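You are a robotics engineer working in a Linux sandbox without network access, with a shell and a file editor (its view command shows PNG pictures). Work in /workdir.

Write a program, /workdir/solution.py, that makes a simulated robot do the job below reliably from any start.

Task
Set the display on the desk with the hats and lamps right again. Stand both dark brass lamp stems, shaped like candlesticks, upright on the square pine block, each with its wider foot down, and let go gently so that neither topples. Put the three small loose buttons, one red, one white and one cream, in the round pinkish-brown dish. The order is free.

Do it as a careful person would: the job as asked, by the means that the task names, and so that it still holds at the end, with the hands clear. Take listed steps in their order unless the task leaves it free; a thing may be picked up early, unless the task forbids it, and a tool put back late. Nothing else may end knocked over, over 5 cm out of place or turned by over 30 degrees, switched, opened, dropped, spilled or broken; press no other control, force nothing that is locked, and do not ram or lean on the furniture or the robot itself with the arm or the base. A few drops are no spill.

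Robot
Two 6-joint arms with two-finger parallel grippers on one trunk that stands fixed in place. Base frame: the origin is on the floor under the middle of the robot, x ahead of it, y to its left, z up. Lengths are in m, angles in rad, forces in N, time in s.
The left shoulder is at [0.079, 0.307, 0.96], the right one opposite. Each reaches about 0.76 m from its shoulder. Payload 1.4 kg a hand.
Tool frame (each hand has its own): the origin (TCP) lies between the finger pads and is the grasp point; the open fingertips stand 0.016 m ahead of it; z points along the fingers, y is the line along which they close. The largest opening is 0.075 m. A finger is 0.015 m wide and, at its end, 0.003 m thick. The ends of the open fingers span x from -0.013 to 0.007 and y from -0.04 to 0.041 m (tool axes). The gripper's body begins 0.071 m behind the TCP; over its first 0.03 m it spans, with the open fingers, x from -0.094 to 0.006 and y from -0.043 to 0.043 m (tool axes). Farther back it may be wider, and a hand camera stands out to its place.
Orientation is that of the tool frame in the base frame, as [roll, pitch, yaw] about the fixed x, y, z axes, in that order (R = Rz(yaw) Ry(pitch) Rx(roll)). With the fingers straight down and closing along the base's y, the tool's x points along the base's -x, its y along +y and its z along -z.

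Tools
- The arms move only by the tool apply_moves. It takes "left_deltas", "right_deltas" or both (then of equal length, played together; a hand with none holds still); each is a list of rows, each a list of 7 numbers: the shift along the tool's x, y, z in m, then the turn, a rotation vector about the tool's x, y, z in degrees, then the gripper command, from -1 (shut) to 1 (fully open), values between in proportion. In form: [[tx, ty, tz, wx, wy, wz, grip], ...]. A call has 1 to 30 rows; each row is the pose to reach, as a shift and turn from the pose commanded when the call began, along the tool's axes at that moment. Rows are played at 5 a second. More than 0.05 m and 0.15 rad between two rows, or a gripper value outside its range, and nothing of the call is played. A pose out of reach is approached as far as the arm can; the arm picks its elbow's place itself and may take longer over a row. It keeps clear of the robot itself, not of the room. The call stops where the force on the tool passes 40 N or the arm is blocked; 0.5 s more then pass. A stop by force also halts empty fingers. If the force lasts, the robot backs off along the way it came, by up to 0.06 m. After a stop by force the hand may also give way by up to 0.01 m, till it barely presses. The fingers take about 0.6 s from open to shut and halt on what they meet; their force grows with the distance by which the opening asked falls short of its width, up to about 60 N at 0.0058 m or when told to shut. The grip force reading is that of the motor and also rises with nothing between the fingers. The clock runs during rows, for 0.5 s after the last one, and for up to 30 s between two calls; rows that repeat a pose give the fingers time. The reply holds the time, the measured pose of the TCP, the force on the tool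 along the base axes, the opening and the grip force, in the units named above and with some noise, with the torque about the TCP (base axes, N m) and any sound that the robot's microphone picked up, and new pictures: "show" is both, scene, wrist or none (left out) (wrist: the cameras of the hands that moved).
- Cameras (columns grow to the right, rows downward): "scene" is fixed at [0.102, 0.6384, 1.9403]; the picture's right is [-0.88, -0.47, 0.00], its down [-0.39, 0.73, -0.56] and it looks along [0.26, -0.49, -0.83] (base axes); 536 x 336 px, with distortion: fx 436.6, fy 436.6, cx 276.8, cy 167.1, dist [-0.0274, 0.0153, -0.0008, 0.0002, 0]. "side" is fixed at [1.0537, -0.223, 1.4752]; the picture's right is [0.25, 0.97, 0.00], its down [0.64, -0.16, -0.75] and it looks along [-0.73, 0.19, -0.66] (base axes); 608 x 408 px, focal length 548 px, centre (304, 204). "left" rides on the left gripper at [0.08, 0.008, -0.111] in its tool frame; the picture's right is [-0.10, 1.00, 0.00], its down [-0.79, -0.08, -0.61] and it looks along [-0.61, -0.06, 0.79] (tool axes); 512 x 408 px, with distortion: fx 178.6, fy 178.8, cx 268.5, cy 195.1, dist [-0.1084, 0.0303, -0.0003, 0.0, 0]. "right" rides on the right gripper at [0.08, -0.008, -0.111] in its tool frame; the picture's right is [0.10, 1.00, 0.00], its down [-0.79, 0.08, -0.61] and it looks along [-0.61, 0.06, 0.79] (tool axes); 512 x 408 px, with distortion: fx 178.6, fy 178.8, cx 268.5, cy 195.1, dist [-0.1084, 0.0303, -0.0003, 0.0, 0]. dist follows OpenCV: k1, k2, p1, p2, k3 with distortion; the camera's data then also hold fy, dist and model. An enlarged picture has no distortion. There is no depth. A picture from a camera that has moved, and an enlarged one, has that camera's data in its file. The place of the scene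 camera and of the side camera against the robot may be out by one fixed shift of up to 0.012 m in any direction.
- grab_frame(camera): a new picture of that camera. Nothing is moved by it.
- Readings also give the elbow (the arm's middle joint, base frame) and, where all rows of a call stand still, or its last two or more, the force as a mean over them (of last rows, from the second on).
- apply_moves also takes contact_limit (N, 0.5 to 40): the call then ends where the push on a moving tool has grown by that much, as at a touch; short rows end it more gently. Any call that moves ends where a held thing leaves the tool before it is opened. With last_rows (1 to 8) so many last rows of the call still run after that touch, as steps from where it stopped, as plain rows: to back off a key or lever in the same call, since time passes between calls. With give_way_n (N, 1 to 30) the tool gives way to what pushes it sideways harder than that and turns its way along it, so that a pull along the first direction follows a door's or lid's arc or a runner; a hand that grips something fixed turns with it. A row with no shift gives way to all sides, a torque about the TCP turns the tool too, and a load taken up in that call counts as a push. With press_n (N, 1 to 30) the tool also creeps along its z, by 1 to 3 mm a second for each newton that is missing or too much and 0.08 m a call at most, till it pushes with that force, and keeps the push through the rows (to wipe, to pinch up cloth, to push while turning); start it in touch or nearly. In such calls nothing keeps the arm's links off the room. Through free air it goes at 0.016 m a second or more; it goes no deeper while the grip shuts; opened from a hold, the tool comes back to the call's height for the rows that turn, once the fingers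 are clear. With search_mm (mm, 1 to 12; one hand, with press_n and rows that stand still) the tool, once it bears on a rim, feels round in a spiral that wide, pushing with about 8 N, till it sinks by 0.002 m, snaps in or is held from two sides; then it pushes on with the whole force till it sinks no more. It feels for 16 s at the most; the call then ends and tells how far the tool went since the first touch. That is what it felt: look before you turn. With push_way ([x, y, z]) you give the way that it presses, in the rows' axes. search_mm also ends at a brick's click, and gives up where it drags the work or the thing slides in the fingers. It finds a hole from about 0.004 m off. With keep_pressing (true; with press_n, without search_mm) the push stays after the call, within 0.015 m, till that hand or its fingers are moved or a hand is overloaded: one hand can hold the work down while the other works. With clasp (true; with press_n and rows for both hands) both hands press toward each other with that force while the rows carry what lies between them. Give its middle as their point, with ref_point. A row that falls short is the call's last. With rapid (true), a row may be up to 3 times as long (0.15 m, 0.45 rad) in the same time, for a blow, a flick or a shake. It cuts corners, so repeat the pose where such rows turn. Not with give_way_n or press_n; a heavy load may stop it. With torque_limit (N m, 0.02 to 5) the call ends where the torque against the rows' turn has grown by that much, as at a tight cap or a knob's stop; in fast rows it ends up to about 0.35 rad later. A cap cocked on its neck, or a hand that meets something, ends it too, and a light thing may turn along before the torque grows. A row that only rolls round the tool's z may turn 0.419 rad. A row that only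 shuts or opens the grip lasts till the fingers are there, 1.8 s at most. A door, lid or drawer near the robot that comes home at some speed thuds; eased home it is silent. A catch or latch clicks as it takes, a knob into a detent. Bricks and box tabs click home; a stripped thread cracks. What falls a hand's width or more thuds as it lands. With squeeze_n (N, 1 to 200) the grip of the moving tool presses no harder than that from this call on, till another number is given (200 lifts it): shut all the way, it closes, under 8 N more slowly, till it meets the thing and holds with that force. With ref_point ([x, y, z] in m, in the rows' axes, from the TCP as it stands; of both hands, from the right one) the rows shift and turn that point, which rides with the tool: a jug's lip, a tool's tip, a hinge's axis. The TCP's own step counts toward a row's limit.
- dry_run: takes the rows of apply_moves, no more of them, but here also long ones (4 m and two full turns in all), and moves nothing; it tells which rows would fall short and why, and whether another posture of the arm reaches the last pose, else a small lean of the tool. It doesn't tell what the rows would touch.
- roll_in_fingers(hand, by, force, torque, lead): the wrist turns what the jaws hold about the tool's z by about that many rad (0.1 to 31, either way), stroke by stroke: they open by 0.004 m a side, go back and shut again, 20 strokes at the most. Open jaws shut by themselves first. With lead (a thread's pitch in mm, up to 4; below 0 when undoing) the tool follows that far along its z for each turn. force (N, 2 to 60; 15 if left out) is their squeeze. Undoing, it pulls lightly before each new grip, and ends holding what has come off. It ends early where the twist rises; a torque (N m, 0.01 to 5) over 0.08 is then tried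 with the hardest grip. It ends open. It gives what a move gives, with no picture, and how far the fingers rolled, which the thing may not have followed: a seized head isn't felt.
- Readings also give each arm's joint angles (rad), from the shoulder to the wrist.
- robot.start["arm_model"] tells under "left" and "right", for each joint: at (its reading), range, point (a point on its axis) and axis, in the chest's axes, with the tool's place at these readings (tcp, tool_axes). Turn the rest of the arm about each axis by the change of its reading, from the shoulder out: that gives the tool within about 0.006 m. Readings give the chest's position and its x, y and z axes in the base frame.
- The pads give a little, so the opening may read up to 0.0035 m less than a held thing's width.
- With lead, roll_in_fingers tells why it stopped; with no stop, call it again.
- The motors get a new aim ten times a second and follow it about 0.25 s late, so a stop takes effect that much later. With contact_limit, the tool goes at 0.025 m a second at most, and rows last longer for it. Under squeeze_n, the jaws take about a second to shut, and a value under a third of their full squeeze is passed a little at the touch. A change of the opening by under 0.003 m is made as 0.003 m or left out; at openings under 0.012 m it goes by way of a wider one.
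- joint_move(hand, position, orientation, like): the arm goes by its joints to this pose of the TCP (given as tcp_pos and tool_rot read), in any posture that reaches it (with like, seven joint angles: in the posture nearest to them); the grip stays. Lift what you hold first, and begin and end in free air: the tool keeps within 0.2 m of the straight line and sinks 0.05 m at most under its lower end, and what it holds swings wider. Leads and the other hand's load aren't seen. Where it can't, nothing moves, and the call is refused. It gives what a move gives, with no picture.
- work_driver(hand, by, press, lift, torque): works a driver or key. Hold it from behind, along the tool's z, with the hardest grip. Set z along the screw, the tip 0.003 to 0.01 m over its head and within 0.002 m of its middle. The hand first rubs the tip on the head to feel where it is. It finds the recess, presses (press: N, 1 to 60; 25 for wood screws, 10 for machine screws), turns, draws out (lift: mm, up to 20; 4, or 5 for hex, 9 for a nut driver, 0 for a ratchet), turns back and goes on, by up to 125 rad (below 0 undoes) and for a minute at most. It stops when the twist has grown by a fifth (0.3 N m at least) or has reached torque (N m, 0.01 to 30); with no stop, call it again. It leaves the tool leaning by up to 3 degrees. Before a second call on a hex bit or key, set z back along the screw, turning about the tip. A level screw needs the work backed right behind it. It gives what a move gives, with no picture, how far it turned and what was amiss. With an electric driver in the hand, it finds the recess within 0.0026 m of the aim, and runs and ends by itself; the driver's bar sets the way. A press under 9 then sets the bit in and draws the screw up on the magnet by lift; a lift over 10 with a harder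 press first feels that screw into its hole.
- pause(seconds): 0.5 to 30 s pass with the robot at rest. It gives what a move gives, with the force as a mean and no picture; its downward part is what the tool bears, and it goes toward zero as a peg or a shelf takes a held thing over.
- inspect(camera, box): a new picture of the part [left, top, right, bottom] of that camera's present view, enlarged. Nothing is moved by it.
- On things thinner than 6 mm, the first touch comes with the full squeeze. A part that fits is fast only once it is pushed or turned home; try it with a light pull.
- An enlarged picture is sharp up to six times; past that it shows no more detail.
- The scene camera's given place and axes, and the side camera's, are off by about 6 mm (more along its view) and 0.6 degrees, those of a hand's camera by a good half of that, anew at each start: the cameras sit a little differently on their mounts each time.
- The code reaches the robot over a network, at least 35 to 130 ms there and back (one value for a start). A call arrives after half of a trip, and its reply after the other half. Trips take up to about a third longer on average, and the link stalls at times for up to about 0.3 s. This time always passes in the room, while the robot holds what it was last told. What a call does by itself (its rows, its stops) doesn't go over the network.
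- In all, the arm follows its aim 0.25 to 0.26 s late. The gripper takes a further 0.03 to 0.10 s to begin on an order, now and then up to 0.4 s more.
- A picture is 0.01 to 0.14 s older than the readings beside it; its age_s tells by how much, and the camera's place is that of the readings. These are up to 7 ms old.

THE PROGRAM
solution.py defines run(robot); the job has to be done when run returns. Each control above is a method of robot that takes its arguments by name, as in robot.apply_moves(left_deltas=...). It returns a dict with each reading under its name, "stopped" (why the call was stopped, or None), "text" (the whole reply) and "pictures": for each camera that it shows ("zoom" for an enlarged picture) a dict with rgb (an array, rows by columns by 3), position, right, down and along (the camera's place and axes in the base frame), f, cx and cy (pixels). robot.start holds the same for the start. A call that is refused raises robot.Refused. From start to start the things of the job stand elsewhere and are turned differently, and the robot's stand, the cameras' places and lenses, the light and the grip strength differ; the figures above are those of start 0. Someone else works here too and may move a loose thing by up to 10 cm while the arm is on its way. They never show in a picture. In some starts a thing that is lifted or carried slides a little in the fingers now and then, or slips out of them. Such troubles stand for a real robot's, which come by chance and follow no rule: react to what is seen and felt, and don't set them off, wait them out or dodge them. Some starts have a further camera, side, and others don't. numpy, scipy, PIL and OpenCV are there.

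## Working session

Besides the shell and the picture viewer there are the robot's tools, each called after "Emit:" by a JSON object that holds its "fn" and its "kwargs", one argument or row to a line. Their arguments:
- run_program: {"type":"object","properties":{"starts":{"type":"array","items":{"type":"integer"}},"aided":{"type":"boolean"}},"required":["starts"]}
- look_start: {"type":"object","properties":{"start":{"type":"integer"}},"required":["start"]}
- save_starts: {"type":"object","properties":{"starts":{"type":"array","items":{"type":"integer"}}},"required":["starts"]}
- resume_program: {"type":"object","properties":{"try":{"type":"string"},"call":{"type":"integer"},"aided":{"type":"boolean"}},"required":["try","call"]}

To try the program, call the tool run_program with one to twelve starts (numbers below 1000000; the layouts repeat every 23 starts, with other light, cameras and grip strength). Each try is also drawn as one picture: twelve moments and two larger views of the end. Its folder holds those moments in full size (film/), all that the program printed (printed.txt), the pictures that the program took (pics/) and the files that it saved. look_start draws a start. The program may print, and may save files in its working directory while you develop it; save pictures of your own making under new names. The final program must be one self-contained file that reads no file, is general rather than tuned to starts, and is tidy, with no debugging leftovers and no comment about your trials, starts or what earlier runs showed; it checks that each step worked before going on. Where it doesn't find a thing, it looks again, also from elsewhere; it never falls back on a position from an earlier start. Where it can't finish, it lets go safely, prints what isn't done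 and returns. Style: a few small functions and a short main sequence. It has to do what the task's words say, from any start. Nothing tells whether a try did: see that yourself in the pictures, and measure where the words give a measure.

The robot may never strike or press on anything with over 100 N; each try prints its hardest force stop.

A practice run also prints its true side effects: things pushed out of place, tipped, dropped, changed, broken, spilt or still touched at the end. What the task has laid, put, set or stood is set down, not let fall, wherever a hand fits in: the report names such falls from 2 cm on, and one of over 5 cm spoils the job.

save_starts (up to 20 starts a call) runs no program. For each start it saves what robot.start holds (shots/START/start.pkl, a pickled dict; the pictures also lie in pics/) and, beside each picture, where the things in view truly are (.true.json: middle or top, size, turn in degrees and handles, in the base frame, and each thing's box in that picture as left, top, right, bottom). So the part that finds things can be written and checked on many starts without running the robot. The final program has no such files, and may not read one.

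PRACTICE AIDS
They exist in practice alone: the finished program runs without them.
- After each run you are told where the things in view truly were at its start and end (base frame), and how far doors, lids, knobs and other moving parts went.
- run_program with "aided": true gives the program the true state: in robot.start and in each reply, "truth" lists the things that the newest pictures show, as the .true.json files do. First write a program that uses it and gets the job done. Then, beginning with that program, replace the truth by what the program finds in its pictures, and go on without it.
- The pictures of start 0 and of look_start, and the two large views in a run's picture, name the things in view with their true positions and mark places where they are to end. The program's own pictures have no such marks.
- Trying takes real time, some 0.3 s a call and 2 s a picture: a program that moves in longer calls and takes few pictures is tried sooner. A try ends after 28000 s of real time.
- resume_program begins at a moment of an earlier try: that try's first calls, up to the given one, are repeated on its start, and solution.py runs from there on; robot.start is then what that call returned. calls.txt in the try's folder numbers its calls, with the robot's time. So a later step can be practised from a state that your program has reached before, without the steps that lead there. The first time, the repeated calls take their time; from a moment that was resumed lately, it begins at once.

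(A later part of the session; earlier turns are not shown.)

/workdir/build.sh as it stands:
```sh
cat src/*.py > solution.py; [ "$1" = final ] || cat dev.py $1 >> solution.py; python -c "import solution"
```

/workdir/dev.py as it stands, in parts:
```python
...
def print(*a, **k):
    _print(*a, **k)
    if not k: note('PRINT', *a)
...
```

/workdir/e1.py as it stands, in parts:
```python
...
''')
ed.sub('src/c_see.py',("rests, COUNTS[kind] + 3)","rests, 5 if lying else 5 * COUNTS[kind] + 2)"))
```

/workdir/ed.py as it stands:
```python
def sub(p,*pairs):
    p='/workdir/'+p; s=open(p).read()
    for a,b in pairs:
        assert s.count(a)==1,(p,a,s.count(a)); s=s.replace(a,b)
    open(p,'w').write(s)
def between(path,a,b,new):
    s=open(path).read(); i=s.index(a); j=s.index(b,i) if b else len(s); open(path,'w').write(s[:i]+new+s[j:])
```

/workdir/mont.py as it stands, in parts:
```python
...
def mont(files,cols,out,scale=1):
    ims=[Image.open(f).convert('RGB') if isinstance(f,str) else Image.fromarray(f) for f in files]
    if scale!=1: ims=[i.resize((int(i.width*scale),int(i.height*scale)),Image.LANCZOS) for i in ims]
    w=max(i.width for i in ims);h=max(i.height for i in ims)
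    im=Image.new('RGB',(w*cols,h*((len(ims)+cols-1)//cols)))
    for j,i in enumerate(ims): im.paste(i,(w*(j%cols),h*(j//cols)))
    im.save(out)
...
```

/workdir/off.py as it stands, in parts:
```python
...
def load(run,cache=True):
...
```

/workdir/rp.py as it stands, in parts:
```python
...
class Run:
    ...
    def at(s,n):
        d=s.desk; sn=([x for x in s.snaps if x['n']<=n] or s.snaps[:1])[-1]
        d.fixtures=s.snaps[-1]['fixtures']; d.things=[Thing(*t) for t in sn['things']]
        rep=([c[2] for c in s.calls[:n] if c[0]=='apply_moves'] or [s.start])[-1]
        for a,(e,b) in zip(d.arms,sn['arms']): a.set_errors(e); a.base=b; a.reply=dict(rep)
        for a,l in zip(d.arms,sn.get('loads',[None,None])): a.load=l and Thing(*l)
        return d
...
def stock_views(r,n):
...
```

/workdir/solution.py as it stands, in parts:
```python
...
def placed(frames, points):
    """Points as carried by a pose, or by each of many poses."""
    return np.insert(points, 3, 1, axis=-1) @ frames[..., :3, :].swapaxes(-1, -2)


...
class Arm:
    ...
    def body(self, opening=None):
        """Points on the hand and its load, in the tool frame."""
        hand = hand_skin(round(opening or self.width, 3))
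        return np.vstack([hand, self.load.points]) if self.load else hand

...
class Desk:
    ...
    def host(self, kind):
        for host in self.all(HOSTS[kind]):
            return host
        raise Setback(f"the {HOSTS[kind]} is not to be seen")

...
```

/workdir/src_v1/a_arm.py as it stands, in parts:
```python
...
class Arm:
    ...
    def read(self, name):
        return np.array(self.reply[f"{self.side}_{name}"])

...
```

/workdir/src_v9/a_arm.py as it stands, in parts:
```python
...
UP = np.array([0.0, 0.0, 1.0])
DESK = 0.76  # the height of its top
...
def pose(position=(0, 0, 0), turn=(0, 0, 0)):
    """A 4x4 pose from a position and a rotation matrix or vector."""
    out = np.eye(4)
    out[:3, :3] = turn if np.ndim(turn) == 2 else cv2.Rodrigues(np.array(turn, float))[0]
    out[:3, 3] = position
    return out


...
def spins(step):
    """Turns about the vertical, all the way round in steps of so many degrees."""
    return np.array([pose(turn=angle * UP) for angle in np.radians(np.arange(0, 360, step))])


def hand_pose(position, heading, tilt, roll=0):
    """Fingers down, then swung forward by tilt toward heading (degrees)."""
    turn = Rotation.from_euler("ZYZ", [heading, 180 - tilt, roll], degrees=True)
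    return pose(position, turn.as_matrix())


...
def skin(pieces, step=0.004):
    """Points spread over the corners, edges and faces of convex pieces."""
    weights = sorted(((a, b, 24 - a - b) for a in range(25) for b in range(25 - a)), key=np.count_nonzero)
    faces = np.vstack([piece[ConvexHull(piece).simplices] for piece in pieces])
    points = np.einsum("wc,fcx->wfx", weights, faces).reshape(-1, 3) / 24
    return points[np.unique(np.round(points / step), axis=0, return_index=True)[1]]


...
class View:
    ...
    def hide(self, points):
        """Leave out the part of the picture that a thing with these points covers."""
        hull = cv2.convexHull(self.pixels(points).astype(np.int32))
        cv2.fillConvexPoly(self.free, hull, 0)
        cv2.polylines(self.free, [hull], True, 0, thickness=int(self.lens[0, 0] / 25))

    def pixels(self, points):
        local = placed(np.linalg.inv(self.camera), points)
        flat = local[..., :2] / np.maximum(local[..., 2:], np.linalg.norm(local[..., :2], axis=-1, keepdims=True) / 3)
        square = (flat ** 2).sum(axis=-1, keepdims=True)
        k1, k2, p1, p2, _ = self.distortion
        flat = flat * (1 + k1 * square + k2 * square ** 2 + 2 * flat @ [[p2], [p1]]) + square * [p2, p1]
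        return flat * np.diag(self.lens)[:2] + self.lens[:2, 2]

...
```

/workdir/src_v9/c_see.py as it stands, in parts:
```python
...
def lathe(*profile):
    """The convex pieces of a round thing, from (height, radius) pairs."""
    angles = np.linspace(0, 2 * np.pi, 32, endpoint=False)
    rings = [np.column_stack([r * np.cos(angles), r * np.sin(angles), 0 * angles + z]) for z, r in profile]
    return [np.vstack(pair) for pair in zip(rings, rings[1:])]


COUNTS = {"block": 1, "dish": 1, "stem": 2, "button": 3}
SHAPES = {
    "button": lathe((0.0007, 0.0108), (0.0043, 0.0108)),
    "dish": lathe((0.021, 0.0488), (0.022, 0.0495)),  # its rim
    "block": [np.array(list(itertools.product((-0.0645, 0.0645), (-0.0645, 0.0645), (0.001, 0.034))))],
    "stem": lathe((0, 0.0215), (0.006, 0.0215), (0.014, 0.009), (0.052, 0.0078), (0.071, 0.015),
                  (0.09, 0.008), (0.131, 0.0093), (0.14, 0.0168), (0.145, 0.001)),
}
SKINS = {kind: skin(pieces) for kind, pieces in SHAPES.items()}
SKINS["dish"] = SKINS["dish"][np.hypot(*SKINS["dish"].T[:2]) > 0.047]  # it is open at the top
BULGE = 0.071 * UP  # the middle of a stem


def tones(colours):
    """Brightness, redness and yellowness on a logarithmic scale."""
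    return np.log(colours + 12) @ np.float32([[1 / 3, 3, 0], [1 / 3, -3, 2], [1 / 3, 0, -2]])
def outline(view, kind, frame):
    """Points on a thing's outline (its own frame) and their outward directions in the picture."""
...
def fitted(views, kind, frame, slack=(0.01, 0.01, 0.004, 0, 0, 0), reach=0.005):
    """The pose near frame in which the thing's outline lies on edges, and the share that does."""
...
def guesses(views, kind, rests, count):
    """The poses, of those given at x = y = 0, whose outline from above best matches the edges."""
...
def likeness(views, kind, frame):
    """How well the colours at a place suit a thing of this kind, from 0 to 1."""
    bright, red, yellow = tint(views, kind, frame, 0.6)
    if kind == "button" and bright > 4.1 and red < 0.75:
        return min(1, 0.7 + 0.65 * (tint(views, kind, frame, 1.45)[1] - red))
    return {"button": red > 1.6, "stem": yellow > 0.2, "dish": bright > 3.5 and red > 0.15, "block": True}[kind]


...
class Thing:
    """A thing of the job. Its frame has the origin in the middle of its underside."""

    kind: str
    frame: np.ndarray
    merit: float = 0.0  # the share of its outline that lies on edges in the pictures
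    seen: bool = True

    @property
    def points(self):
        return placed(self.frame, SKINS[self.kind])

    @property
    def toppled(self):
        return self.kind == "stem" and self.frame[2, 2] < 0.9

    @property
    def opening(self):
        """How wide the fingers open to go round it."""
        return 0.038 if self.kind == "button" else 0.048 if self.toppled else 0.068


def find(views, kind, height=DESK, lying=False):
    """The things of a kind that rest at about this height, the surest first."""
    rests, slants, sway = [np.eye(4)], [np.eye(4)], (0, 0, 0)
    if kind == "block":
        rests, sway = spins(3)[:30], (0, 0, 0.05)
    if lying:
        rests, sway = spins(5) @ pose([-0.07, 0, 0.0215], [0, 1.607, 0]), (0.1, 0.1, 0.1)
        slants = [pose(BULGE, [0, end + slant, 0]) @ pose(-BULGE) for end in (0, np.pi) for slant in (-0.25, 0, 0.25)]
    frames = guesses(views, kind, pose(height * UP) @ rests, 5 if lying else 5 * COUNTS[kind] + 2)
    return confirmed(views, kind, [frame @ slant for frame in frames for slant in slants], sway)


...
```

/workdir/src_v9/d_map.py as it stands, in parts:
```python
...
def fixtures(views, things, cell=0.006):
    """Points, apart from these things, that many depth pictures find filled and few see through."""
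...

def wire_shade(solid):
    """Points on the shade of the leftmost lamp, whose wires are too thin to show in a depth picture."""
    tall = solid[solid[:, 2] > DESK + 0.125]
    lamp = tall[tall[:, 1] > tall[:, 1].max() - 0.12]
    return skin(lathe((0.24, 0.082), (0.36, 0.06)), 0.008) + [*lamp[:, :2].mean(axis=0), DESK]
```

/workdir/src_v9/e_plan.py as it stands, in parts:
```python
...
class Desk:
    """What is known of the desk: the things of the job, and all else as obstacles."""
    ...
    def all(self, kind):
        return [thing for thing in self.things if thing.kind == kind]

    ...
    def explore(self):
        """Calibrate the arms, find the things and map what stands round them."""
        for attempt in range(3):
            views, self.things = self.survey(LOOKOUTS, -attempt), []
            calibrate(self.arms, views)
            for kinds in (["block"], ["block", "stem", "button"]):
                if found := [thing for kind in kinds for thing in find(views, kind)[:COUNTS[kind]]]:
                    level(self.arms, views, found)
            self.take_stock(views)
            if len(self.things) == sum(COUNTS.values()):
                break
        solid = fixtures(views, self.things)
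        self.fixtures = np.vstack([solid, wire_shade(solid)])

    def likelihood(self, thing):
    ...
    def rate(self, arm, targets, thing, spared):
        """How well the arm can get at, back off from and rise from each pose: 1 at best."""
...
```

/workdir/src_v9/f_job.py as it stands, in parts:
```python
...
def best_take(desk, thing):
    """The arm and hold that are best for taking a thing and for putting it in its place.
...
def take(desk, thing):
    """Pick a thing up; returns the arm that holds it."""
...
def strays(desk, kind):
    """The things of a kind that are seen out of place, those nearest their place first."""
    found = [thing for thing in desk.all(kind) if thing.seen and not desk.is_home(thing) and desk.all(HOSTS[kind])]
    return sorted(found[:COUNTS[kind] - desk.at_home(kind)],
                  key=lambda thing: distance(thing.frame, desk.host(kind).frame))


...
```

View /workdir/runs/027_start149/film.png

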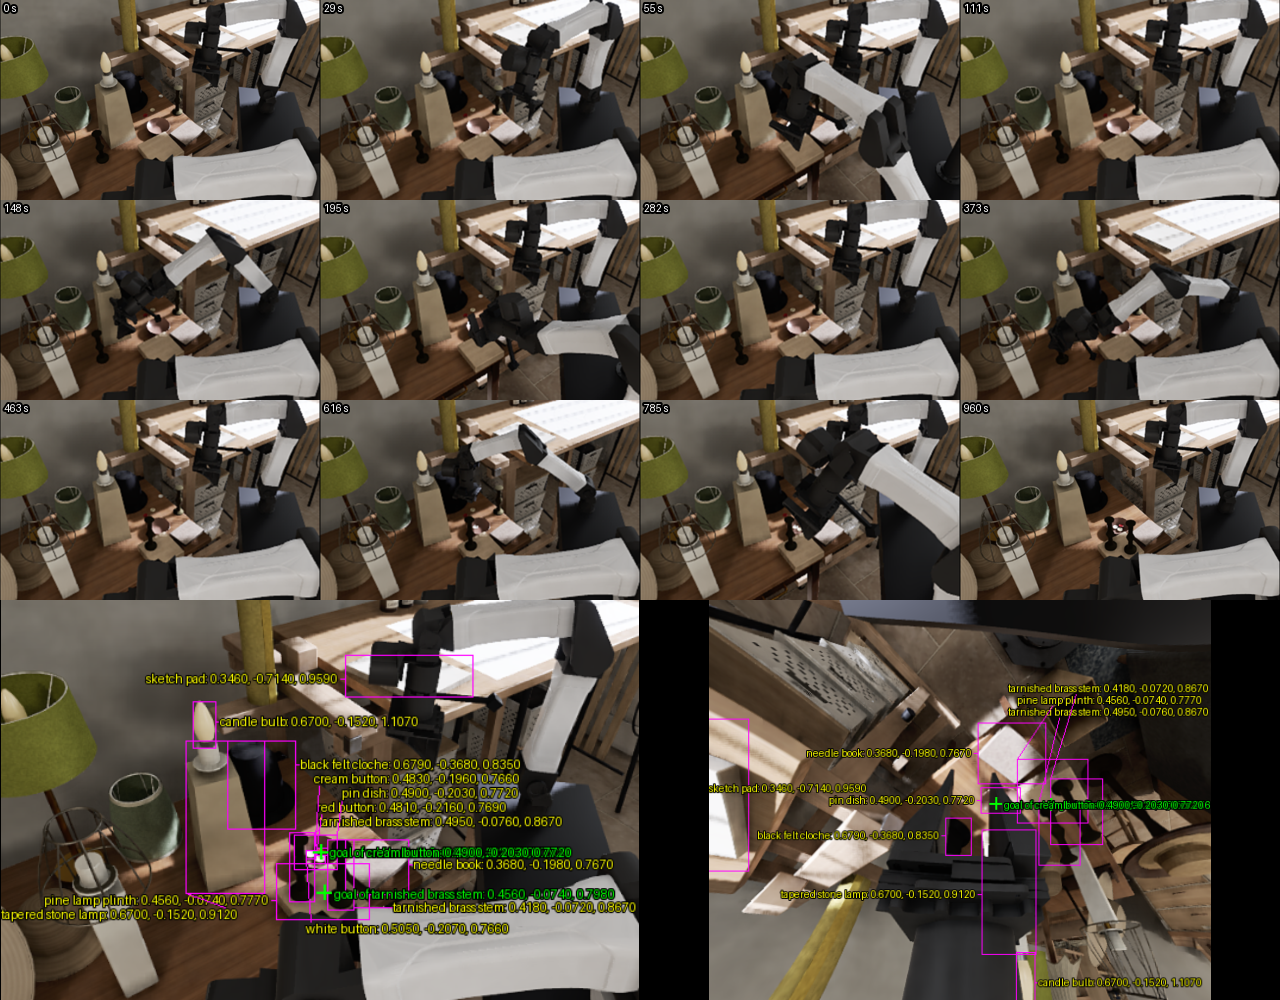

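View /workdir/pics/m.png

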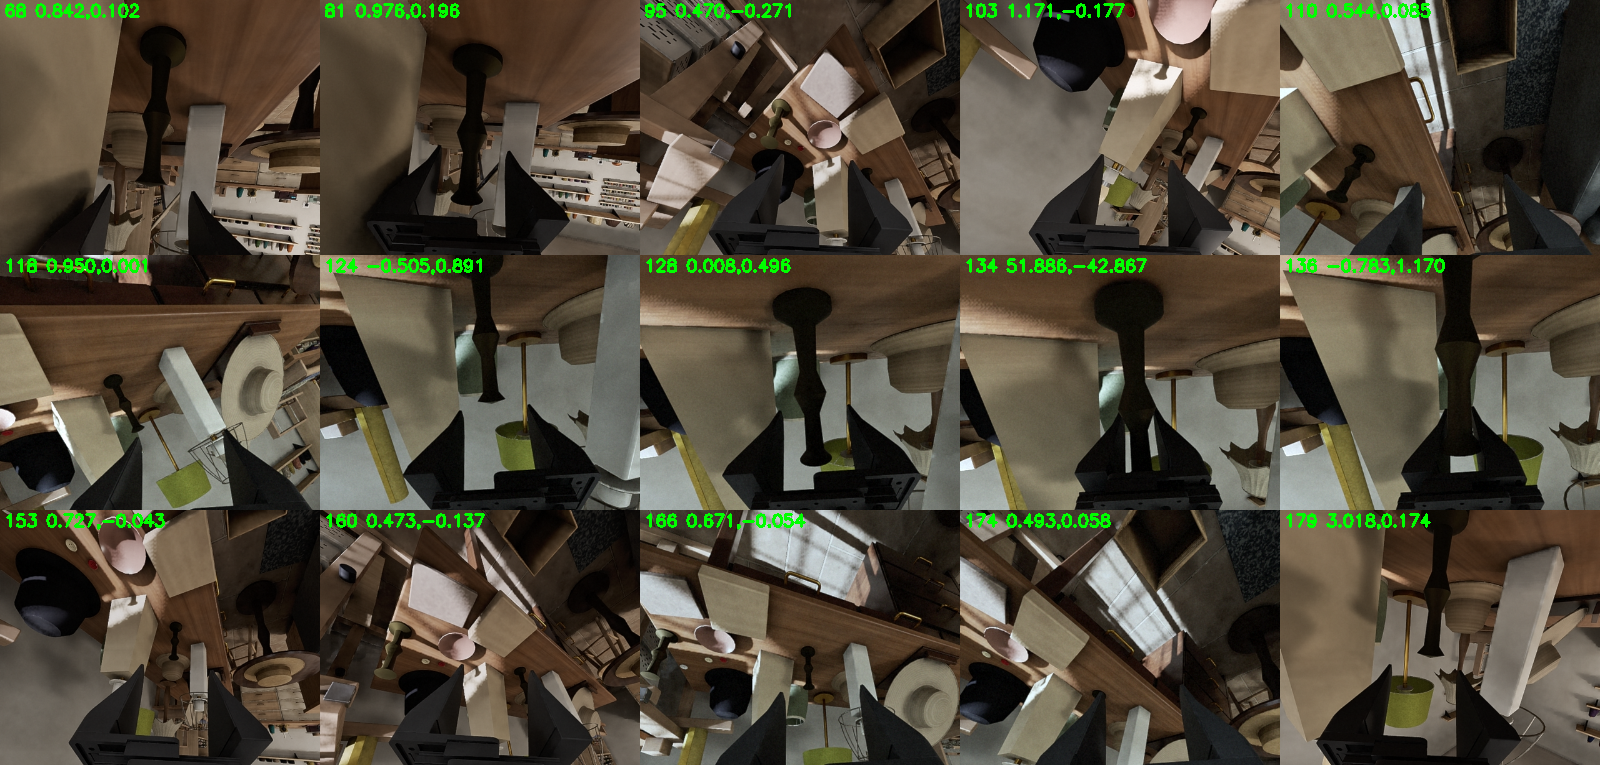

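```bash
cd /workdir; cat > first.py <<'E'
def _run(robot):
    desk = Desk(robot); desk.explore()
    try: take(desk, strays(desk, "stem")[0])
    except Setback as s: print(s)
E
sh build.sh first.py; python - <<'E'
import pickle
s=pickle.load(open('runs/026_start150/log.pkl','rb'))[0]
for t in s['truth']:
    if 'stone' in t['name']: print(t)
E
cat t7.py | head -30
```

```text
{'name': 'tapered stone lamp', 'centre': [0.618, -0.038, 0.912], 'size': [0.116, 0.116, 0.305], 'yaw': -135.0, 'tilt': 0, 'foot_top_z': [0.76, 1.065]}
from off import *
ims=[]
def topview(P,s=3):
    im=np.zeros((94*s*2,150*s*2,3),np.uint8)
    P=P[np.argsort(P[:,2])]; col=cv2.applyColorMap(np.clip((P[:,2]-DESK)/.42*255,0,255).astype(np.uint8)[None],cv2.COLORMAP_TURBO)[0,:,::-1]
    for p,c in zip(P,col): cv2.circle(im,(int((.5-p[1])*250*s),int((.9-p[0])*250*s)),s,c.tolist(),-1)
    return im
if __name__=='__main__':
  for run in ('runs/006_start1','runs/006_start14','runs/006_start11'):
    arms,views,T=load(run); t=time.time(); P,v,n=surfaces(views); print(n,time.time()-t)
    ims+=[topview(P[v>=k],2) for k in(3,5,8)]
  mont(ims,3,'pics/m.png')
```

Emit:
{"fn": "run_program", "kwargs": {
  "starts": [149],
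  "aided": true
}}

```text
start 149: the program ran to its end; ended at 133 s after 61 calls; force stops 0; side effects: patch lamp is still touched; picture: runs/028_start149/film.png
truly, at the start (base frame, m): tarnished brass stem middle [0.67, -0.013, 0.832], turned -47.0 degrees; pine lamp plinth middle [0.456, -0.074, 0.777], turned -135.0 degrees; tarnished brass stem middle [0.426, -0.325, 0.832], turned 145.0 degrees; red button middle [0.564, -0.276, 0.762], turned 49.0 degrees; pin dish middle [0.49, -0.203, 0.772], turned -135.0 degrees; white button middle [0.523, -0.425, 0.762], turned 103.0 degrees; cream button middle [0.541, -0.317, 0.762], turned -63.0 degrees; needle book middle [0.368, -0.198, 0.767], turned -125.0 degrees; candle bulb middle [0.653, -0.144, 1.107], turned -135.0 degrees; tapered stone lamp middle [0.653, -0.144, 0.912], turned -135.0 degrees; black felt cloche middle [0.679, -0.368, 0.835], turned -135.0 degrees; sketch pad middle [0.346, -0.714, 0.959], turned -127.0 degrees
truly, at the end (base frame, m): tarnished brass stem middle [0.67, -0.013, 0.832], turned -47.0 degrees; pine lamp plinth middle [0.456, -0.074, 0.777], turned -135.0 degrees; tarnished brass stem middle [0.426, -0.325, 0.832], turned 145.0 degrees; red button middle [0.564, -0.276, 0.762], turned 49.0 degrees; pin dish middle [0.49, -0.203, 0.772], turned -135.0 degrees; white button middle [0.523, -0.425, 0.762], turned 103.0 degrees; cream button middle [0.541, -0.317, 0.762], turned -63.0 degrees; tapered stone lamp middle [0.655, -0.144, 0.912], turned -136.0 degrees; square white lamp middle [0.74, 0.132, 0.905], turned -135.0 degrees; desk drawer three middle [0.657, -0.068, 0.67], slid to 0.0 (shut 0.0, open 0.287); bare shade frame middle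 [0.74, 0.132, 1.061], turned -135.0 degrees; candle bulb middle [0.655, -0.144, 1.107], turned -136.0 degrees; sheer sage shade middle [0.866, -0.195, 0.835], turned -135.0 degrees; straw cloche middle [0.919, 0.078, 0.808], turned -135.0 degrees; slim brass lamp middle [0.973, -0.088, 0.927], turned -135.0 degrees; black felt cloche middle [0.679, -0.368, 0.835], turned -135.0 degrees
truly, parts that move: desk drawer three slides from 0 (shut) to 287 (open) mm: 0 at the start, 0 to 0 on the way, 0 at the end
the right hand is held up
```

```bash
cd /workdir && cp solution_v9.txt solution.py; cut -c1-200 runs/028_start149/log.txt | head -22; cat > t92.py <<'E'
# slices of the obstacle map round the stone lamp, with its true section
from rp import *
def lamp(d,z):
    c=d.host('stem').frame[:2,3]+[.197,-.070]; w=np.interp(z,(.76,1.02),(.058,.036)); return c+w*2**.5*np.array([[1,0],[0,1],[-1,0],[0,-1]]),c
def slices(d,F,name,hand=None):
    out=[]
    for z in (.82,.88,.94,1.0):
        im=np.zeros((160,160,3),np.uint8); Q,c=lamp(d,z); px=lambda P:np.int32((c-P[:,:2])[:,::-1]*600+80)
        for p in px(F[abs(F[:,2]-z)<.007]): cv2.circle(im,tuple(p),2,(200,200,200),-1)
        if hand is not None:
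            for p in px(hand[abs(hand[:,2]-z)<.03]): cv2.circle(im,tuple(p),1,(255,80,80),-1)
        cv2.polylines(im,[px(Q)],True,(0,255,0)); cv2.putText(im,f'{name} {z}',(2,12),0,.4,(255,255,0)); out.append(im)
    return out
if __name__=='__main__':
    ims=[]
    for run in ['runs/028_start149']+sorted(glob.glob('runs/026_*')):
        r=Run(run); d=r.at(10**6); ims+=slices(d,d.fixtures,run[14:],placed(d.arms[0].tool,d.arms[0].body()))
    mont(ims,8,'pics/m.png')
E
OMP_NUM_THREADS=1 python t92.py
```

```text
   take_stock 28v block [447.  -65.3 760.7] up1.00 m0.75; dish [ 487.2 -193.3  760.5] up1.00 m0.75; stem [661.7   2.4 759.9] up1.00 m0.83; stem [ 424.2 -318.4  761.2] up1.00 m0.68; button [ 540.5 -307
   best_take stem right [672.5   7.9 840.9] h27 t60.0 l0.0 rate 0.73 (3s)
53 113s take/grip r 3 [ 270.5 -276.4 1000.6] h-1 t2.9 l0.4 w68.0 g0 [-1  0 -1] 
54 123s take/travel r 17 [ 423.4 -121.3 1040.9] h18 t40.8 l1.4 w68.0 g0 [2 0 2] 
55 126s take/travel r 16 [607.2 -22.8 916.6] h27 t59.2 l-0.1 w68.0 g0 [-6 -2  0] 
56      true brass stem [670. -13. 832.] tilt 0
   best_fit sight stem shift [-3.1 -3.3  0.3] m0.82 (0s)
57 129s take/reach r 7 [640.9  -4.  887.2] h28 t61.2 l-0.2 w67.8 g0 [-8 -2  2] 
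58 130s take/reach r 4 [647.1   1.4 868.3] h28 t61.4 l-0.3 w67.8 g0 [-9 -1  3] 
59 131s take/reach r 2 [648.8   4.  862.6] h28 t61.1 l-0.0 w67.6 g0 [-9 -1  3] 
60 132s take/reach r 2 [649.3   3.1 860.3] h28 t60.9 l0.2 w67.6 g0 [-12  -2   3] 
61 133s take/reach r 2 [649.6   3.1 860.2] h28 t61.3 l0.2 w67.4 g0 [-4  3  3] 
PRINT the right hand is held up
real 282.08420610427856
```

View /workdir/pics/m.png

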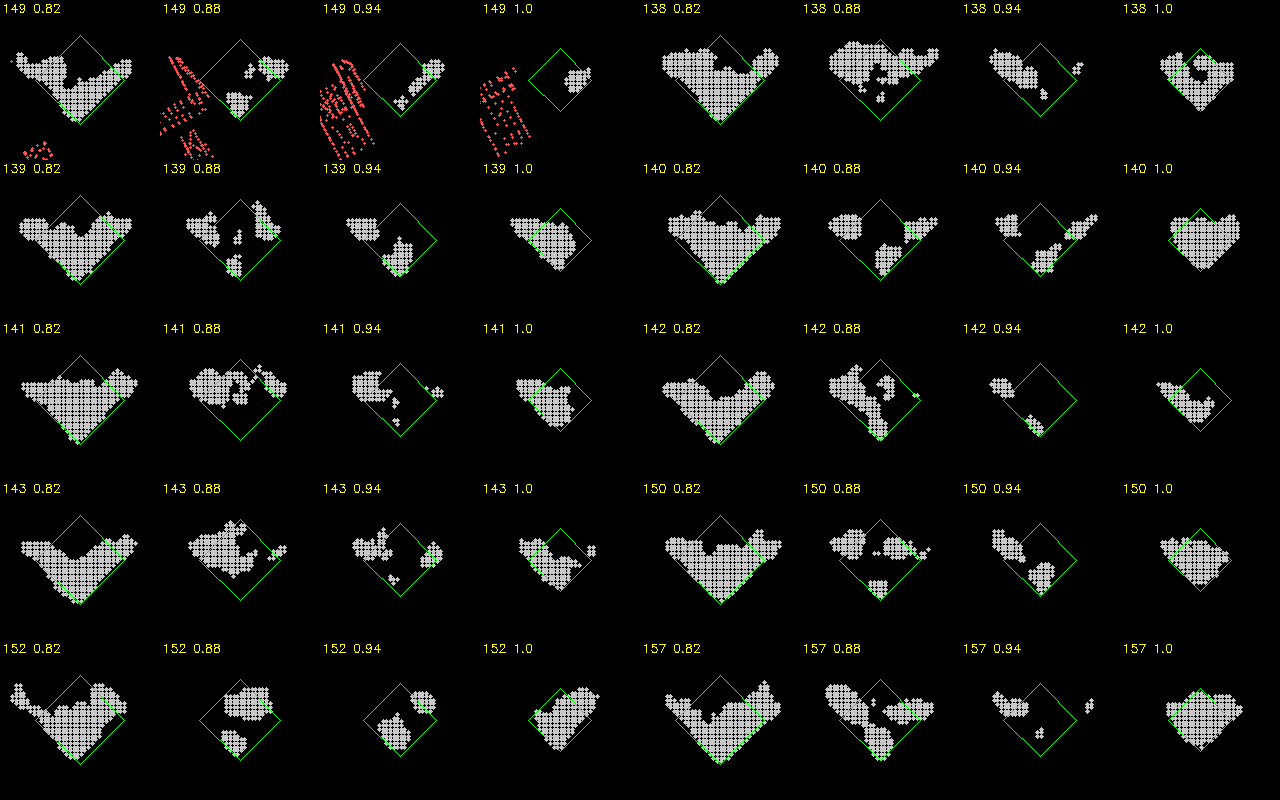

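```bash
cd /workdir; cat > t93.py <<'E'
from rp import *
def first_views(r):
    n=r.snaps[0]['n']; return stock_views(r,n), r.at(n)
def frustum(a,b,h): return [np.array([(x*w,y*w,z) for z,w in((0,a),(h,b)) for x in(-1,1) for y in(-1,1)])]
if __name__=='__main__':
  r=Run('runs/028_start149'); print([ (t['name'],t['size'],t['foot_top_z']) for t in r.calls[-1][2]['truth'] or r.calls[55][2]['truth'] if 'lamp' in t['name']])
  S=[]
  for run in('runs/028_start149','runs/026_start139'):
    r=Run(run); V,d=first_views(r); S.append((V,d.host('stem').frame[:2,3]))
  ims=[]
  for name,off,p in(('stone',[.197,-.070],[.058,.036,.25]),('white',[.284,.206],[.035,.03,.24])):
    def score(p):
        SHAPES['x']=frustum(*p); return np.mean([fitted(V,'x',pose([*(B+off),DESK],[0,0,np.pi/4]),(.01,.01,.003,0,0,.05))[1] for V,B in S])
    p=np.array(p); best=score(p)
    for step in(.008,.004,.002,.001):
        for i in range(3):
            for s in(1,-1):
                while (m:=score(q:=p+s*step*np.eye(3)[i]*(2 if i==2 else 1)))>best: best,p=m,q
    print(name,p*1000,best); SHAPES[name]=frustum(*p)
    V,B=S[0]; f,_=fitted(V,name,pose([*(B+off),DESK],[0,0,np.pi/4]),(.01,.01,.003,0,0,.05)); print(f[:3,3]*1000,(B+off)*1000)
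    for v in sorted(V,key=lambda v:-len(outline(v,name,f)[0])*v.lens[0,0])[:3]:
        im=np.sqrt(v.rgb*255.).astype(np.uint8)
        for q in v.pixels(placed(f,outline(v,name,f)[0])): cv2.circle(im,tuple(q.astype(int)),1,(0,255,0),-1)
        ims.append(cv2.resize(im[::-1,::-1],(420,335)))
  mont(ims,3,'pics/m.png')
E
OMP_NUM_THREADS=1 timeout 570 python t93.py
```

```text
[('pine lamp plinth', [0.13, 0.13, 0.035], [0.76, 0.795]), ('tapered stone lamp', [0.116, 0.116, 0.305], [0.76, 1.065]), ('square white lamp', [0.062, 0.062, 0.29], [0.76, 1.05]), ('slim brass lamp', [0.1, 0.1, 0.335], [0.76, 1.095])]
stone [ 59.  42. 238.] 0.7049538046276322
[ 648.13 -130.78  760.18] [ 643.96 -135.27]
white [ 28.  28. 248.] 0.5842328053783243
[733.32 150.17 758.77] [730.96 140.73]
```

View /workdir/pics/m.png

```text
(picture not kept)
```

```bash
cd /workdir; cat > t94.py <<'E'
from t93 import *
SHAPES['lamp']=frustum(.058,.042,.238); W=skin(frustum(.03,.028,.245),.01); W=W[(W[:,2]>.03)&(W[:,2]<.24)]; L=skin(SHAPES['lamp'],.01); L=L[(L[:,2]>.03)&(L[:,2]<.23)]; SHAPES['white']=frustum(.029,.028,.248)
for run in sum((sorted(glob.glob(a)) for a in sys.argv[1:]),[]):
    r=Run(run); V,d=first_views(r); B=d.host('stem').frame[:2,3]; t=time.time()
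    G=guesses(V,'lamp',pose(DESK*UP)@spins(3)[:30],12); F=[fitted(V,'lamp',g,(.01,.01,.01,0,0,.05)) for g in G]
    e=[np.linalg.norm(f[:2,3]-B-[.197,-.07])*1000 for f,m in F]; good=[(i,round(F[i][1],2),round(e[i])) for i in range(len(F)) if e[i]<15]; bad=max(F[i][1] for i in range(len(F)) if e[i]>=15); t=time.time()-t
    tree=KDTree(d.fixtures); out=[]
    for k,S,off in(('lamp',L,[.197,-.07]),('white',W,[.284,.206])):
        f,m=fitted(V,k,pose([*(B+off),DESK],[0,0,np.pi/4]),(.01,.01,.003,0,0,.05)); P=placed(f,S); P=P[P[:,0]<f[0,3]+.005]; out.append(f'{k} m{m:.2f} hole {tree.query(P)[0].max()*1000:.0f}')
    print(run[14:],[(i,float(m),x) for i,m,x in good],f'bad {bad:.2f} {t:.0f}s',*out,flush=True)
E
(OMP_NUM_THREADS=1 timeout 560 python t94.py 'runs/028_*' 'runs/026_*' 'runs/024_*' 'runs/014_start3*' > cache/a.txt 2>&1 &  OMP_NUM_THREADS=1 timeout 560 python t94.py 'runs/015_*' 'runs/016_*' > cache/b.txt 2>&1; wait); cat cache/a.txt cache/b.txt
```

```text
149 [(1, 0.69, 6)] bad 0.50 2s lamp m0.69 hole 77 white m0.38 hole 27
138 [(2, 0.59, 3)] bad 0.44 3s lamp m0.59 hole 39 white m0.71 hole 19
139 [(5, 0.64, 6)] bad 0.40 3s lamp m0.64 hole 46 white m0.61 hole 25
140 [(2, 0.66, 6)] bad 0.41 3s lamp m0.66 hole 30 white m0.72 hole 18
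141 [(2, 0.63, 5)] bad 0.37 3s lamp m0.64 hole 43 white m0.78 hole 27
142 [(3, 0.68, 4)] bad 0.46 2s lamp m0.68 hole 66 white m0.69 hole 37
143 [(1, 0.63, 4)] bad 0.35 3s lamp m0.63 hole 43 white m0.73 hole 36
150 [(5, 0.65, 4)] bad 0.40 3s lamp m0.65 hole 42 white m0.69 hole 26
152 [(5, 0.66, 9)] bad 0.44 2s lamp m0.65 hole 49 white m0.34 hole 36
157 [(5, 0.6, 5)] bad 0.42 3s lamp m0.59 hole 34 white m0.70 hole 38
127 [(1, 0.69, 1)] bad 0.36 3s lamp m0.69 hole 38 white m0.73 hole 26
131 [(3, 0.64, 2)] bad 0.38 3s lamp m0.64 hole 59 white m0.74 hole 46
134 [(6, 0.57, 5)] bad 0.40 3s lamp m0.56 hole 34 white m0.66 hole 37
33 [(4, 0.65, 7)] bad 0.43 2s lamp m0.65 hole 29 white m0.30 hole 32
34 [(1, 0.67, 6)] bad 0.47 2s lamp m0.67 hole 59 white m0.40 hole 36
37 [(7, 0.59, 6)] bad 0.39 2s lamp m0.58 hole 50 white m0.57 hole 63
38 [(3, 0.62, 3)] bad 0.48 2s lamp m0.62 hole 71 white m0.72 hole 23
39 [(3, 0.68, 2)] bad 0.40 2s lamp m0.68 hole 53 white m0.76 hole 74
100 [(2, 0.67, 4)] bad 0.37 3s lamp m0.67 hole 27 white m0.73 hole 32
101 [(5, 0.67, 5)] bad 0.49 2s lamp m0.67 hole 53 white m0.76 hole 36
102 [(5, 0.65, 4)] bad 0.42 3s lamp m0.65 hole 33 white m0.67 hole 29
103 [(1, 0.66, 6)] bad 0.43 3s lamp m0.67 hole 49 white m0.45 hole 45
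106 [(7, 0.61, 7)] bad 0.43 3s lamp m0.60 hole 57 white m0.34 hole 26
107 [(3, 0.65, 3)] bad 0.50 2s lamp m0.64 hole 58 white m0.74 hole 39
108 [(2, 0.67, 1)] bad 0.43 3s lamp m0.67 hole 66 white m0.76 hole 53
109 [(2, 0.65, 6)] bad 0.43 3s lamp m0.65 hole 63 white m0.75 hole 62
110 [(3, 0.63, 2)] bad 0.36 3s lamp m0.63 hole 28 white m0.71 hole 42
111 [(6, 0.57, 5)] bad 0.40 2s lamp m0.56 hole 30 white m0.66 hole 30
46 [(1, 0.73, 3)] bad 0.43 3s lamp m0.73 hole 31 white m0.77 hole 36
48 [(3, 0.61, 8)] bad 0.39 3s lamp m0.61 hole 31 white m0.26 hole 30
49 [(2, 0.59, 4)] bad 0.35 2s lamp m0.59 hole 27 white m0.73 hole 41
52 [(4, 0.73, 7)] bad 0.41 2s lamp m0.73 hole 33 white m0.82 hole 69
58 [(1, 0.67, 2)] bad 0.37 3s lamp m0.67 hole 50 white m0.73 hole 25
59 [(5, 0.63, 5)] bad 0.41 2s lamp m0.63 hole 31 white m0.73 hole 46
66 [(2, 0.71, 5)] bad 0.39 2s lamp m0.71 hole 27 white m0.78 hole 59
67 [] bad 0.63 2s lamp m0.17 hole 60 white m0.20 hole 62
```

```bash
cd /workdir; cat > t95.py <<'E'
from t93 import *
SHAPES['white']=frustum(.029,.028,.248); SHAPES['lamp']=frustum(.058,.042,.238); N=len(skin(lathe((0.24, 0.082), (0.36, 0.06)), 0.008))
for run in sum((sorted(glob.glob(a)) for a in sys.argv[1:]),[]):
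    r=Run(run); V,d=first_views(r); B=d.host('stem').frame[:2,3]
    solid=d.fixtures if run<'runs/017' else d.fixtures[:-N]; c=wire_shade(solid)[:,:2].mean(0)
    G=guesses(V,'white',pose(DESK*UP)@spins(3)[:30],25); F=[fitted(V,'white',g,(.01,.01,.01,0,0,.05)) for g in G]; i=int(np.argmax([m for f,m in F])); f,m=F[i]
    print(run[14:],f'rank {i} m{m:.2f} next {sorted(m for f,m in F)[-2]:.2f} off',((f[:2,3]-B-[.284,.206])*1000).round(),'stereo centre',((c-f[:2,3])*1000).round(),flush=True)
    if run.endswith('67'): print(B,[t['centre'] for t in r.start['truth'] if 'lamp' in t['name']])
E
(OMP_NUM_THREADS=1 timeout 560 python t95.py 'runs/028_*' 'runs/026_*' 'runs/024_*' 'runs/014_start3*' > cache/a.txt 2>&1 &  OMP_NUM_THREADS=1 timeout 560 python t95.py 'runs/015_*' 'runs/016_*' > cache/b.txt 2>&1; wait); cat cache/a.txt cache/b.txt
```

```text
149 rank 1 m0.79 next 0.40 off [-2. 10.] stereo centre [  7. -11.]
138 rank 1 m0.72 next 0.40 off [7. 4.] stereo centre [-2. -2.]
139 rank 1 m0.70 next 0.40 off [-4. 10.] stereo centre [-8. -5.]
140 rank 1 m0.73 next 0.33 off [10. -5.] stereo centre [-4. -4.]
141 rank 0 m0.78 next 0.36 off [-2.  9.] stereo centre [ 6. 11.]
142 rank 6 m0.71 next 0.41 off [-1.  6.] stereo centre [-5.  1.]
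143 rank 2 m0.73 next 0.33 off [-1.  8.] stereo centre [16. -1.]
150 rank 1 m0.69 next 0.38 off [ 8. -2.] stereo centre [-3.  0.]
152 rank 2 m0.73 next 0.41 off [-5. 13.] stereo centre [9. 7.]
157 rank 0 m0.72 next 0.37 off [ 9. -4.] stereo centre [ 8. 19.]
127 rank 1 m0.70 next 0.33 off [3. 0.] stereo centre [-9. -4.]
131 rank 3 m0.74 next 0.37 off [5. 0.] stereo centre [-8. 15.]
134 rank 0 m0.68 next 0.35 off [11. -1.] stereo centre [ 1. 10.]
33 rank 4 m0.67 next 0.39 off [11. -8.] stereo centre [-3. -3.]
34 rank 1 m0.78 next 0.38 off [-4. 10.] stereo centre [ 11. -10.]
37 rank 2 m0.68 next 0.35 off [-2. 10.] stereo centre [-3.  5.]
38 rank 3 m0.73 next 0.37 off [5. 5.] stereo centre [15. -6.]
39 rank 3 m0.75 next 0.39 off [3. 2.] stereo centre [-8. 14.]
100 rank 1 m0.72 next 0.32 off [ 6. -3.] stereo centre [-3.  3.]
101 rank 1 m0.76 next 0.43 off [10. -4.] stereo centre [-4. 15.]
102 rank 6 m0.66 next 0.37 off [ 9. -2.] stereo centre [-2. -3.]
103 rank 1 m0.75 next 0.34 off [-4. 10.] stereo centre [ 11. -10.]
106 rank 2 m0.70 next 0.38 off [-3. 12.] stereo centre [ 1. -6.]
107 rank 3 m0.75 next 0.41 off [3. 5.] stereo centre [14. -6.]
108 rank 4 m0.76 next 0.43 off [3. 0.] stereo centre [-4. 16.]
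109 rank 1 m0.77 next 0.40 off [-2. 10.] stereo centre [-3. 15.]
110 rank 2 m0.71 next 0.34 off [2. 4.] stereo centre [-5.  6.]
111 rank 0 m0.65 next 0.32 off [ 8. -3.] stereo centre [-1.  7.]
46 rank 1 m0.77 next 0.39 off [1. 6.] stereo centre [-13.  -7.]
48 rank 1 m0.69 next 0.35 off [11. -8.] stereo centre [4. 0.]
49 rank 0 m0.73 next 0.34 off [-1.  7.] stereo centre [3. 9.]
52 rank 1 m0.81 next 0.37 off [ 9. -7.] stereo centre [-4. 12.]
58 rank 1 m0.73 next 0.35 off [3. 1.] stereo centre [-3.  2.]
59 rank 1 m0.74 next 0.35 off [3. 8.] stereo centre [-10.  -6.]
66 rank 0 m0.77 next 0.37 off [ 7. -5.] stereo centre [-0. 13.]
67 rank 1 m0.72 next 0.36 off [-56. -56.] stereo centre [-7. 16.]
[0.51 0.06] [[0.514, 0.056, 0.777], [0.653, -0.073, 0.912]]
```

```bash
cd /workdir && python - <<'E'
import ed
ed.sub('src/c_see.py',
 ('''COUNTS = {"block": 1,''','''def square(*profile):
    """The one convex piece of a square thing, from (height, half width) pairs."""
    return [np.array([(x * half, y * half, z) for x in (-1, 1) for y in (-1, 1) for z, half in profile])]


COUNTS = {"block": 1,'''),
 ('''    "block": [np.array(list(itertools.product((-0.0645, 0.0645), (-0.0645, 0.0645), (0.001, 0.034))))],
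''','''    "block": square((0.001, 0.0645), (0.034, 0.0645)),
'''),
 ('''(0.14, 0.0168), (0.145, 0.001)),
}
''','''(0.14, 0.0168), (0.145, 0.001)),
    "stone lamp": square((0, 0.058), (0.238, 0.042)),
    "white lamp": square((0, 0.029), (0.248, 0.028)),
}
LAMP_TOPS = {
    "stone lamp": lathe((0.238, 0.035), (0.39, 0.012)),  # a socket and a bulb
    "white lamp": lathe((0.24, 0.082), (0.36, 0.06)),  # a wire shade
}
'''),
 ('''    return {"button": red > 1.6, "stem": yellow > 0.2, "dish": bright > 3.5 and red > 0.15, "block": True}[kind]''',
  '''    return {"button": red > 1.6, "stem": yellow > 0.2, "dish": bright > 3.5 and red > 0.15}.get(kind, True)'''),
 ('''"""A thing of the job. Its frame''','''"""A thing on the desk. Its frame'''),
 ('''    if kind == "block":
        rests, sway''','''    if kind in ("block", *LAMP_TOPS):
        rests, sway'''),
 ('''    frames = guesses(views, kind, pose(height * UP) @ rests, 5 if lying else 5 * COUNTS[kind] + 2)
''','''    count = 20 if kind in LAMP_TOPS else 5 if lying else 5 * COUNTS[kind] + 2
    frames = guesses(views, kind, pose(height * UP) @ rests, count)
'''))
f=[p for p in('src/c_see.py','src/d_map.py') if 'def wire_shade' in open(p).read()][0]
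ed.between(f,'def wire_shade',None,'''def lamp_skins(views):
    """Points on each square lamp that is found. Their plain sides and thin wires hardly show in depth pictures."""
    return [placed(lamp.frame, skin(SHAPES[kind] + top))
            for kind, top in LAMP_TOPS.items() for lamp in find(views, kind)[:1]]
''')
ed.sub('src/e_plan.py',
 ('''            if len(self.things) == sum(COUNTS.values()):
                break
        solid = fixtures(views, self.things)
        self.fixtures = np.vstack([solid, wire_shade(solid)])
''','''            lamps = lamp_skins(views)
            if len(self.things) == sum(COUNTS.values()) and len(lamps) == len(LAMP_TOPS):
                break
        self.fixtures = np.vstack([fixtures(views, self.things), *lamps])
'''))
E
cat > t96.py <<'E'
# the logged takes: rating before, rating of the same hold with the lamps, and the new choice where it drops
from t93 import *
import re
for run in sum((sorted(glob.glob(a)) for a in sys.argv[1:]),[]):
    r=Run(run); V,d=first_views(r)
    for v,t in itertools.product(V,d.all('stem')): v.hide(t.points)
    LS=lamp_skins(V); L=[l for l in open(run+'/log.txt').read().split('\n') if l.split()[:1] in (['take_stock'],['best_take'],['best_put'])]; out=[]
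    for sn,l in zip(r.snaps,L):
        m=re.match(r'\s+best_take (\w+) (\w+) \[(.*?)\] h(\S+) t(\S+) l(\S+) rate (\S+)',l)
        if not m: continue
        d=r.at(sn['n']); p=np.array(m[3].split(),float)/1000; th=min(d.all(m[1]),key=lambda t:np.linalg.norm(t.frame[:2,3]-p[:2])); arm=d.arms[m[2]=='left']; T=hand_pose(p,float(m[4]),float(m[5]))[None]
        a=d.rate(arm,T,th,[th])[0]; d.fixtures=np.vstack([d.fixtures,*LS]); b=d.rate(arm,T,th,[th])[0]
        if b<a-.03:
            try: arm,hold=best_take(d,th); s=f'{arm.side[0]}{ht(th.frame@hold)} {d.rate(arm,(th.frame@hold)[None],th,[th])[0]:.2f}'
            except Setback: s='NONE'
            out.append(f'{m[1]} {m[2][0]}({m[4]},{m[5]}) {a:.2f}>{b:.2f} => {s}')
    print(run[5:],len(LS),*out,flush=True)
E
(OMP_NUM_THREADS=1 timeout 560 python t96.py 'runs/028_*' 'runs/025_*' 'runs/026_*' 'runs/024_*' > cache/a.txt 2>&1 &  OMP_NUM_THREADS=1 timeout 560 python t96.py 'runs/015_*' 'runs/014_*' > cache/b.txt 2>&1; wait); cat cache/a.txt cache/b.txt | tr '\n' '|'
```

```text
028_start149 2 stem r(27,60.0) 0.73>0.00 => l(-30, 70) 0.65|025_start134 2 button r(33,37.0) 0.37>0.00 => r(30, 37) 0.05|026_start138 2|026_start139 2 button r(42,20.0) 0.78>0.49 => r(45, 30) 0.80|026_start140 2|026_start141 2 button r(-0,20.0) 0.81>0.67 => r(51, 20) 0.79|026_start142 2|026_start143 2|026_start150 2|026_start152 2|026_start157 2|024_start127 2|024_start131 2|024_start134 2 button r(-15,37.0) 0.83>0.75 => r(15, 30) 0.60 button r(9,30.0) 0.61>0.53 => r(12, 30) 0.56|015_start100 2|015_start101 2 button r(15,20.0) 0.68>0.23 => r(78, 37) 0.78|015_start102 2 stem l(-12,50.0) 0.98>0.80 => l(15, 50) 0.97 stem l(-36,50.0) 0.98>0.81 => l(0, 50) 0.98|015_start103 2 stem l(-48,60.0) 0.73>0.38 => l(-42, 60) 0.64|015_start106 2|015_start107 2|015_start108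 2 stem l(-21,50.0) 0.98>0.80 => l(12, 50) 0.97|015_start109 2|015_start110 2 stem l(-21,50.0) 0.98>0.95 => l(-9, 50) 0.97|015_start111 2 stem l(-9,50.0) 0.98>0.91 => l(6, 50) 0.97 button r(-12,37.0) 0.83>0.75 => r(15, 30) 0.60|014_start28 2|014_start33 2 stem l(-10,50.0) 0.98>0.82 => l(14, 50) 0.97|014_start34 2 stem l(-50,60.0) 0.67>0.24 => l(-44, 60) 0.63|014_start37 2|014_start38 2|014_start39 2 stem l(-20,50.0) 0.98>0.81 => l(13, 50) 0.97|014_start40 2|014_start41 2|014_start42 2 stem l(-10,50.0) 0.98>0.93 => l(5, 50) 0.98 stem l(-35,50.0) 0.98>0.71 => l(4, 50) 0.98 stem l(-10,50.0) 0.98>0.88 => l(8, 50) 0.97 stem l(-35,50.0) 0.97>0.45 => l(10, 50) 0.97 stem l(-35,70.0) 0.91>0.62 => l(13, 50) 0.97 stem l(-10,60.0) 0.98>0.87 => l(14, 50) 0.96 stem l(-60,70.0) 0.87>0.19 => l(15, 50) 0.96 stem l(-35,60.0) 0.96>0.43 => l(13, 50) 0.95 stem l(-10,60.0) 0.98>0.86 => l(14, 50) 0.96|014_start45 2|
```

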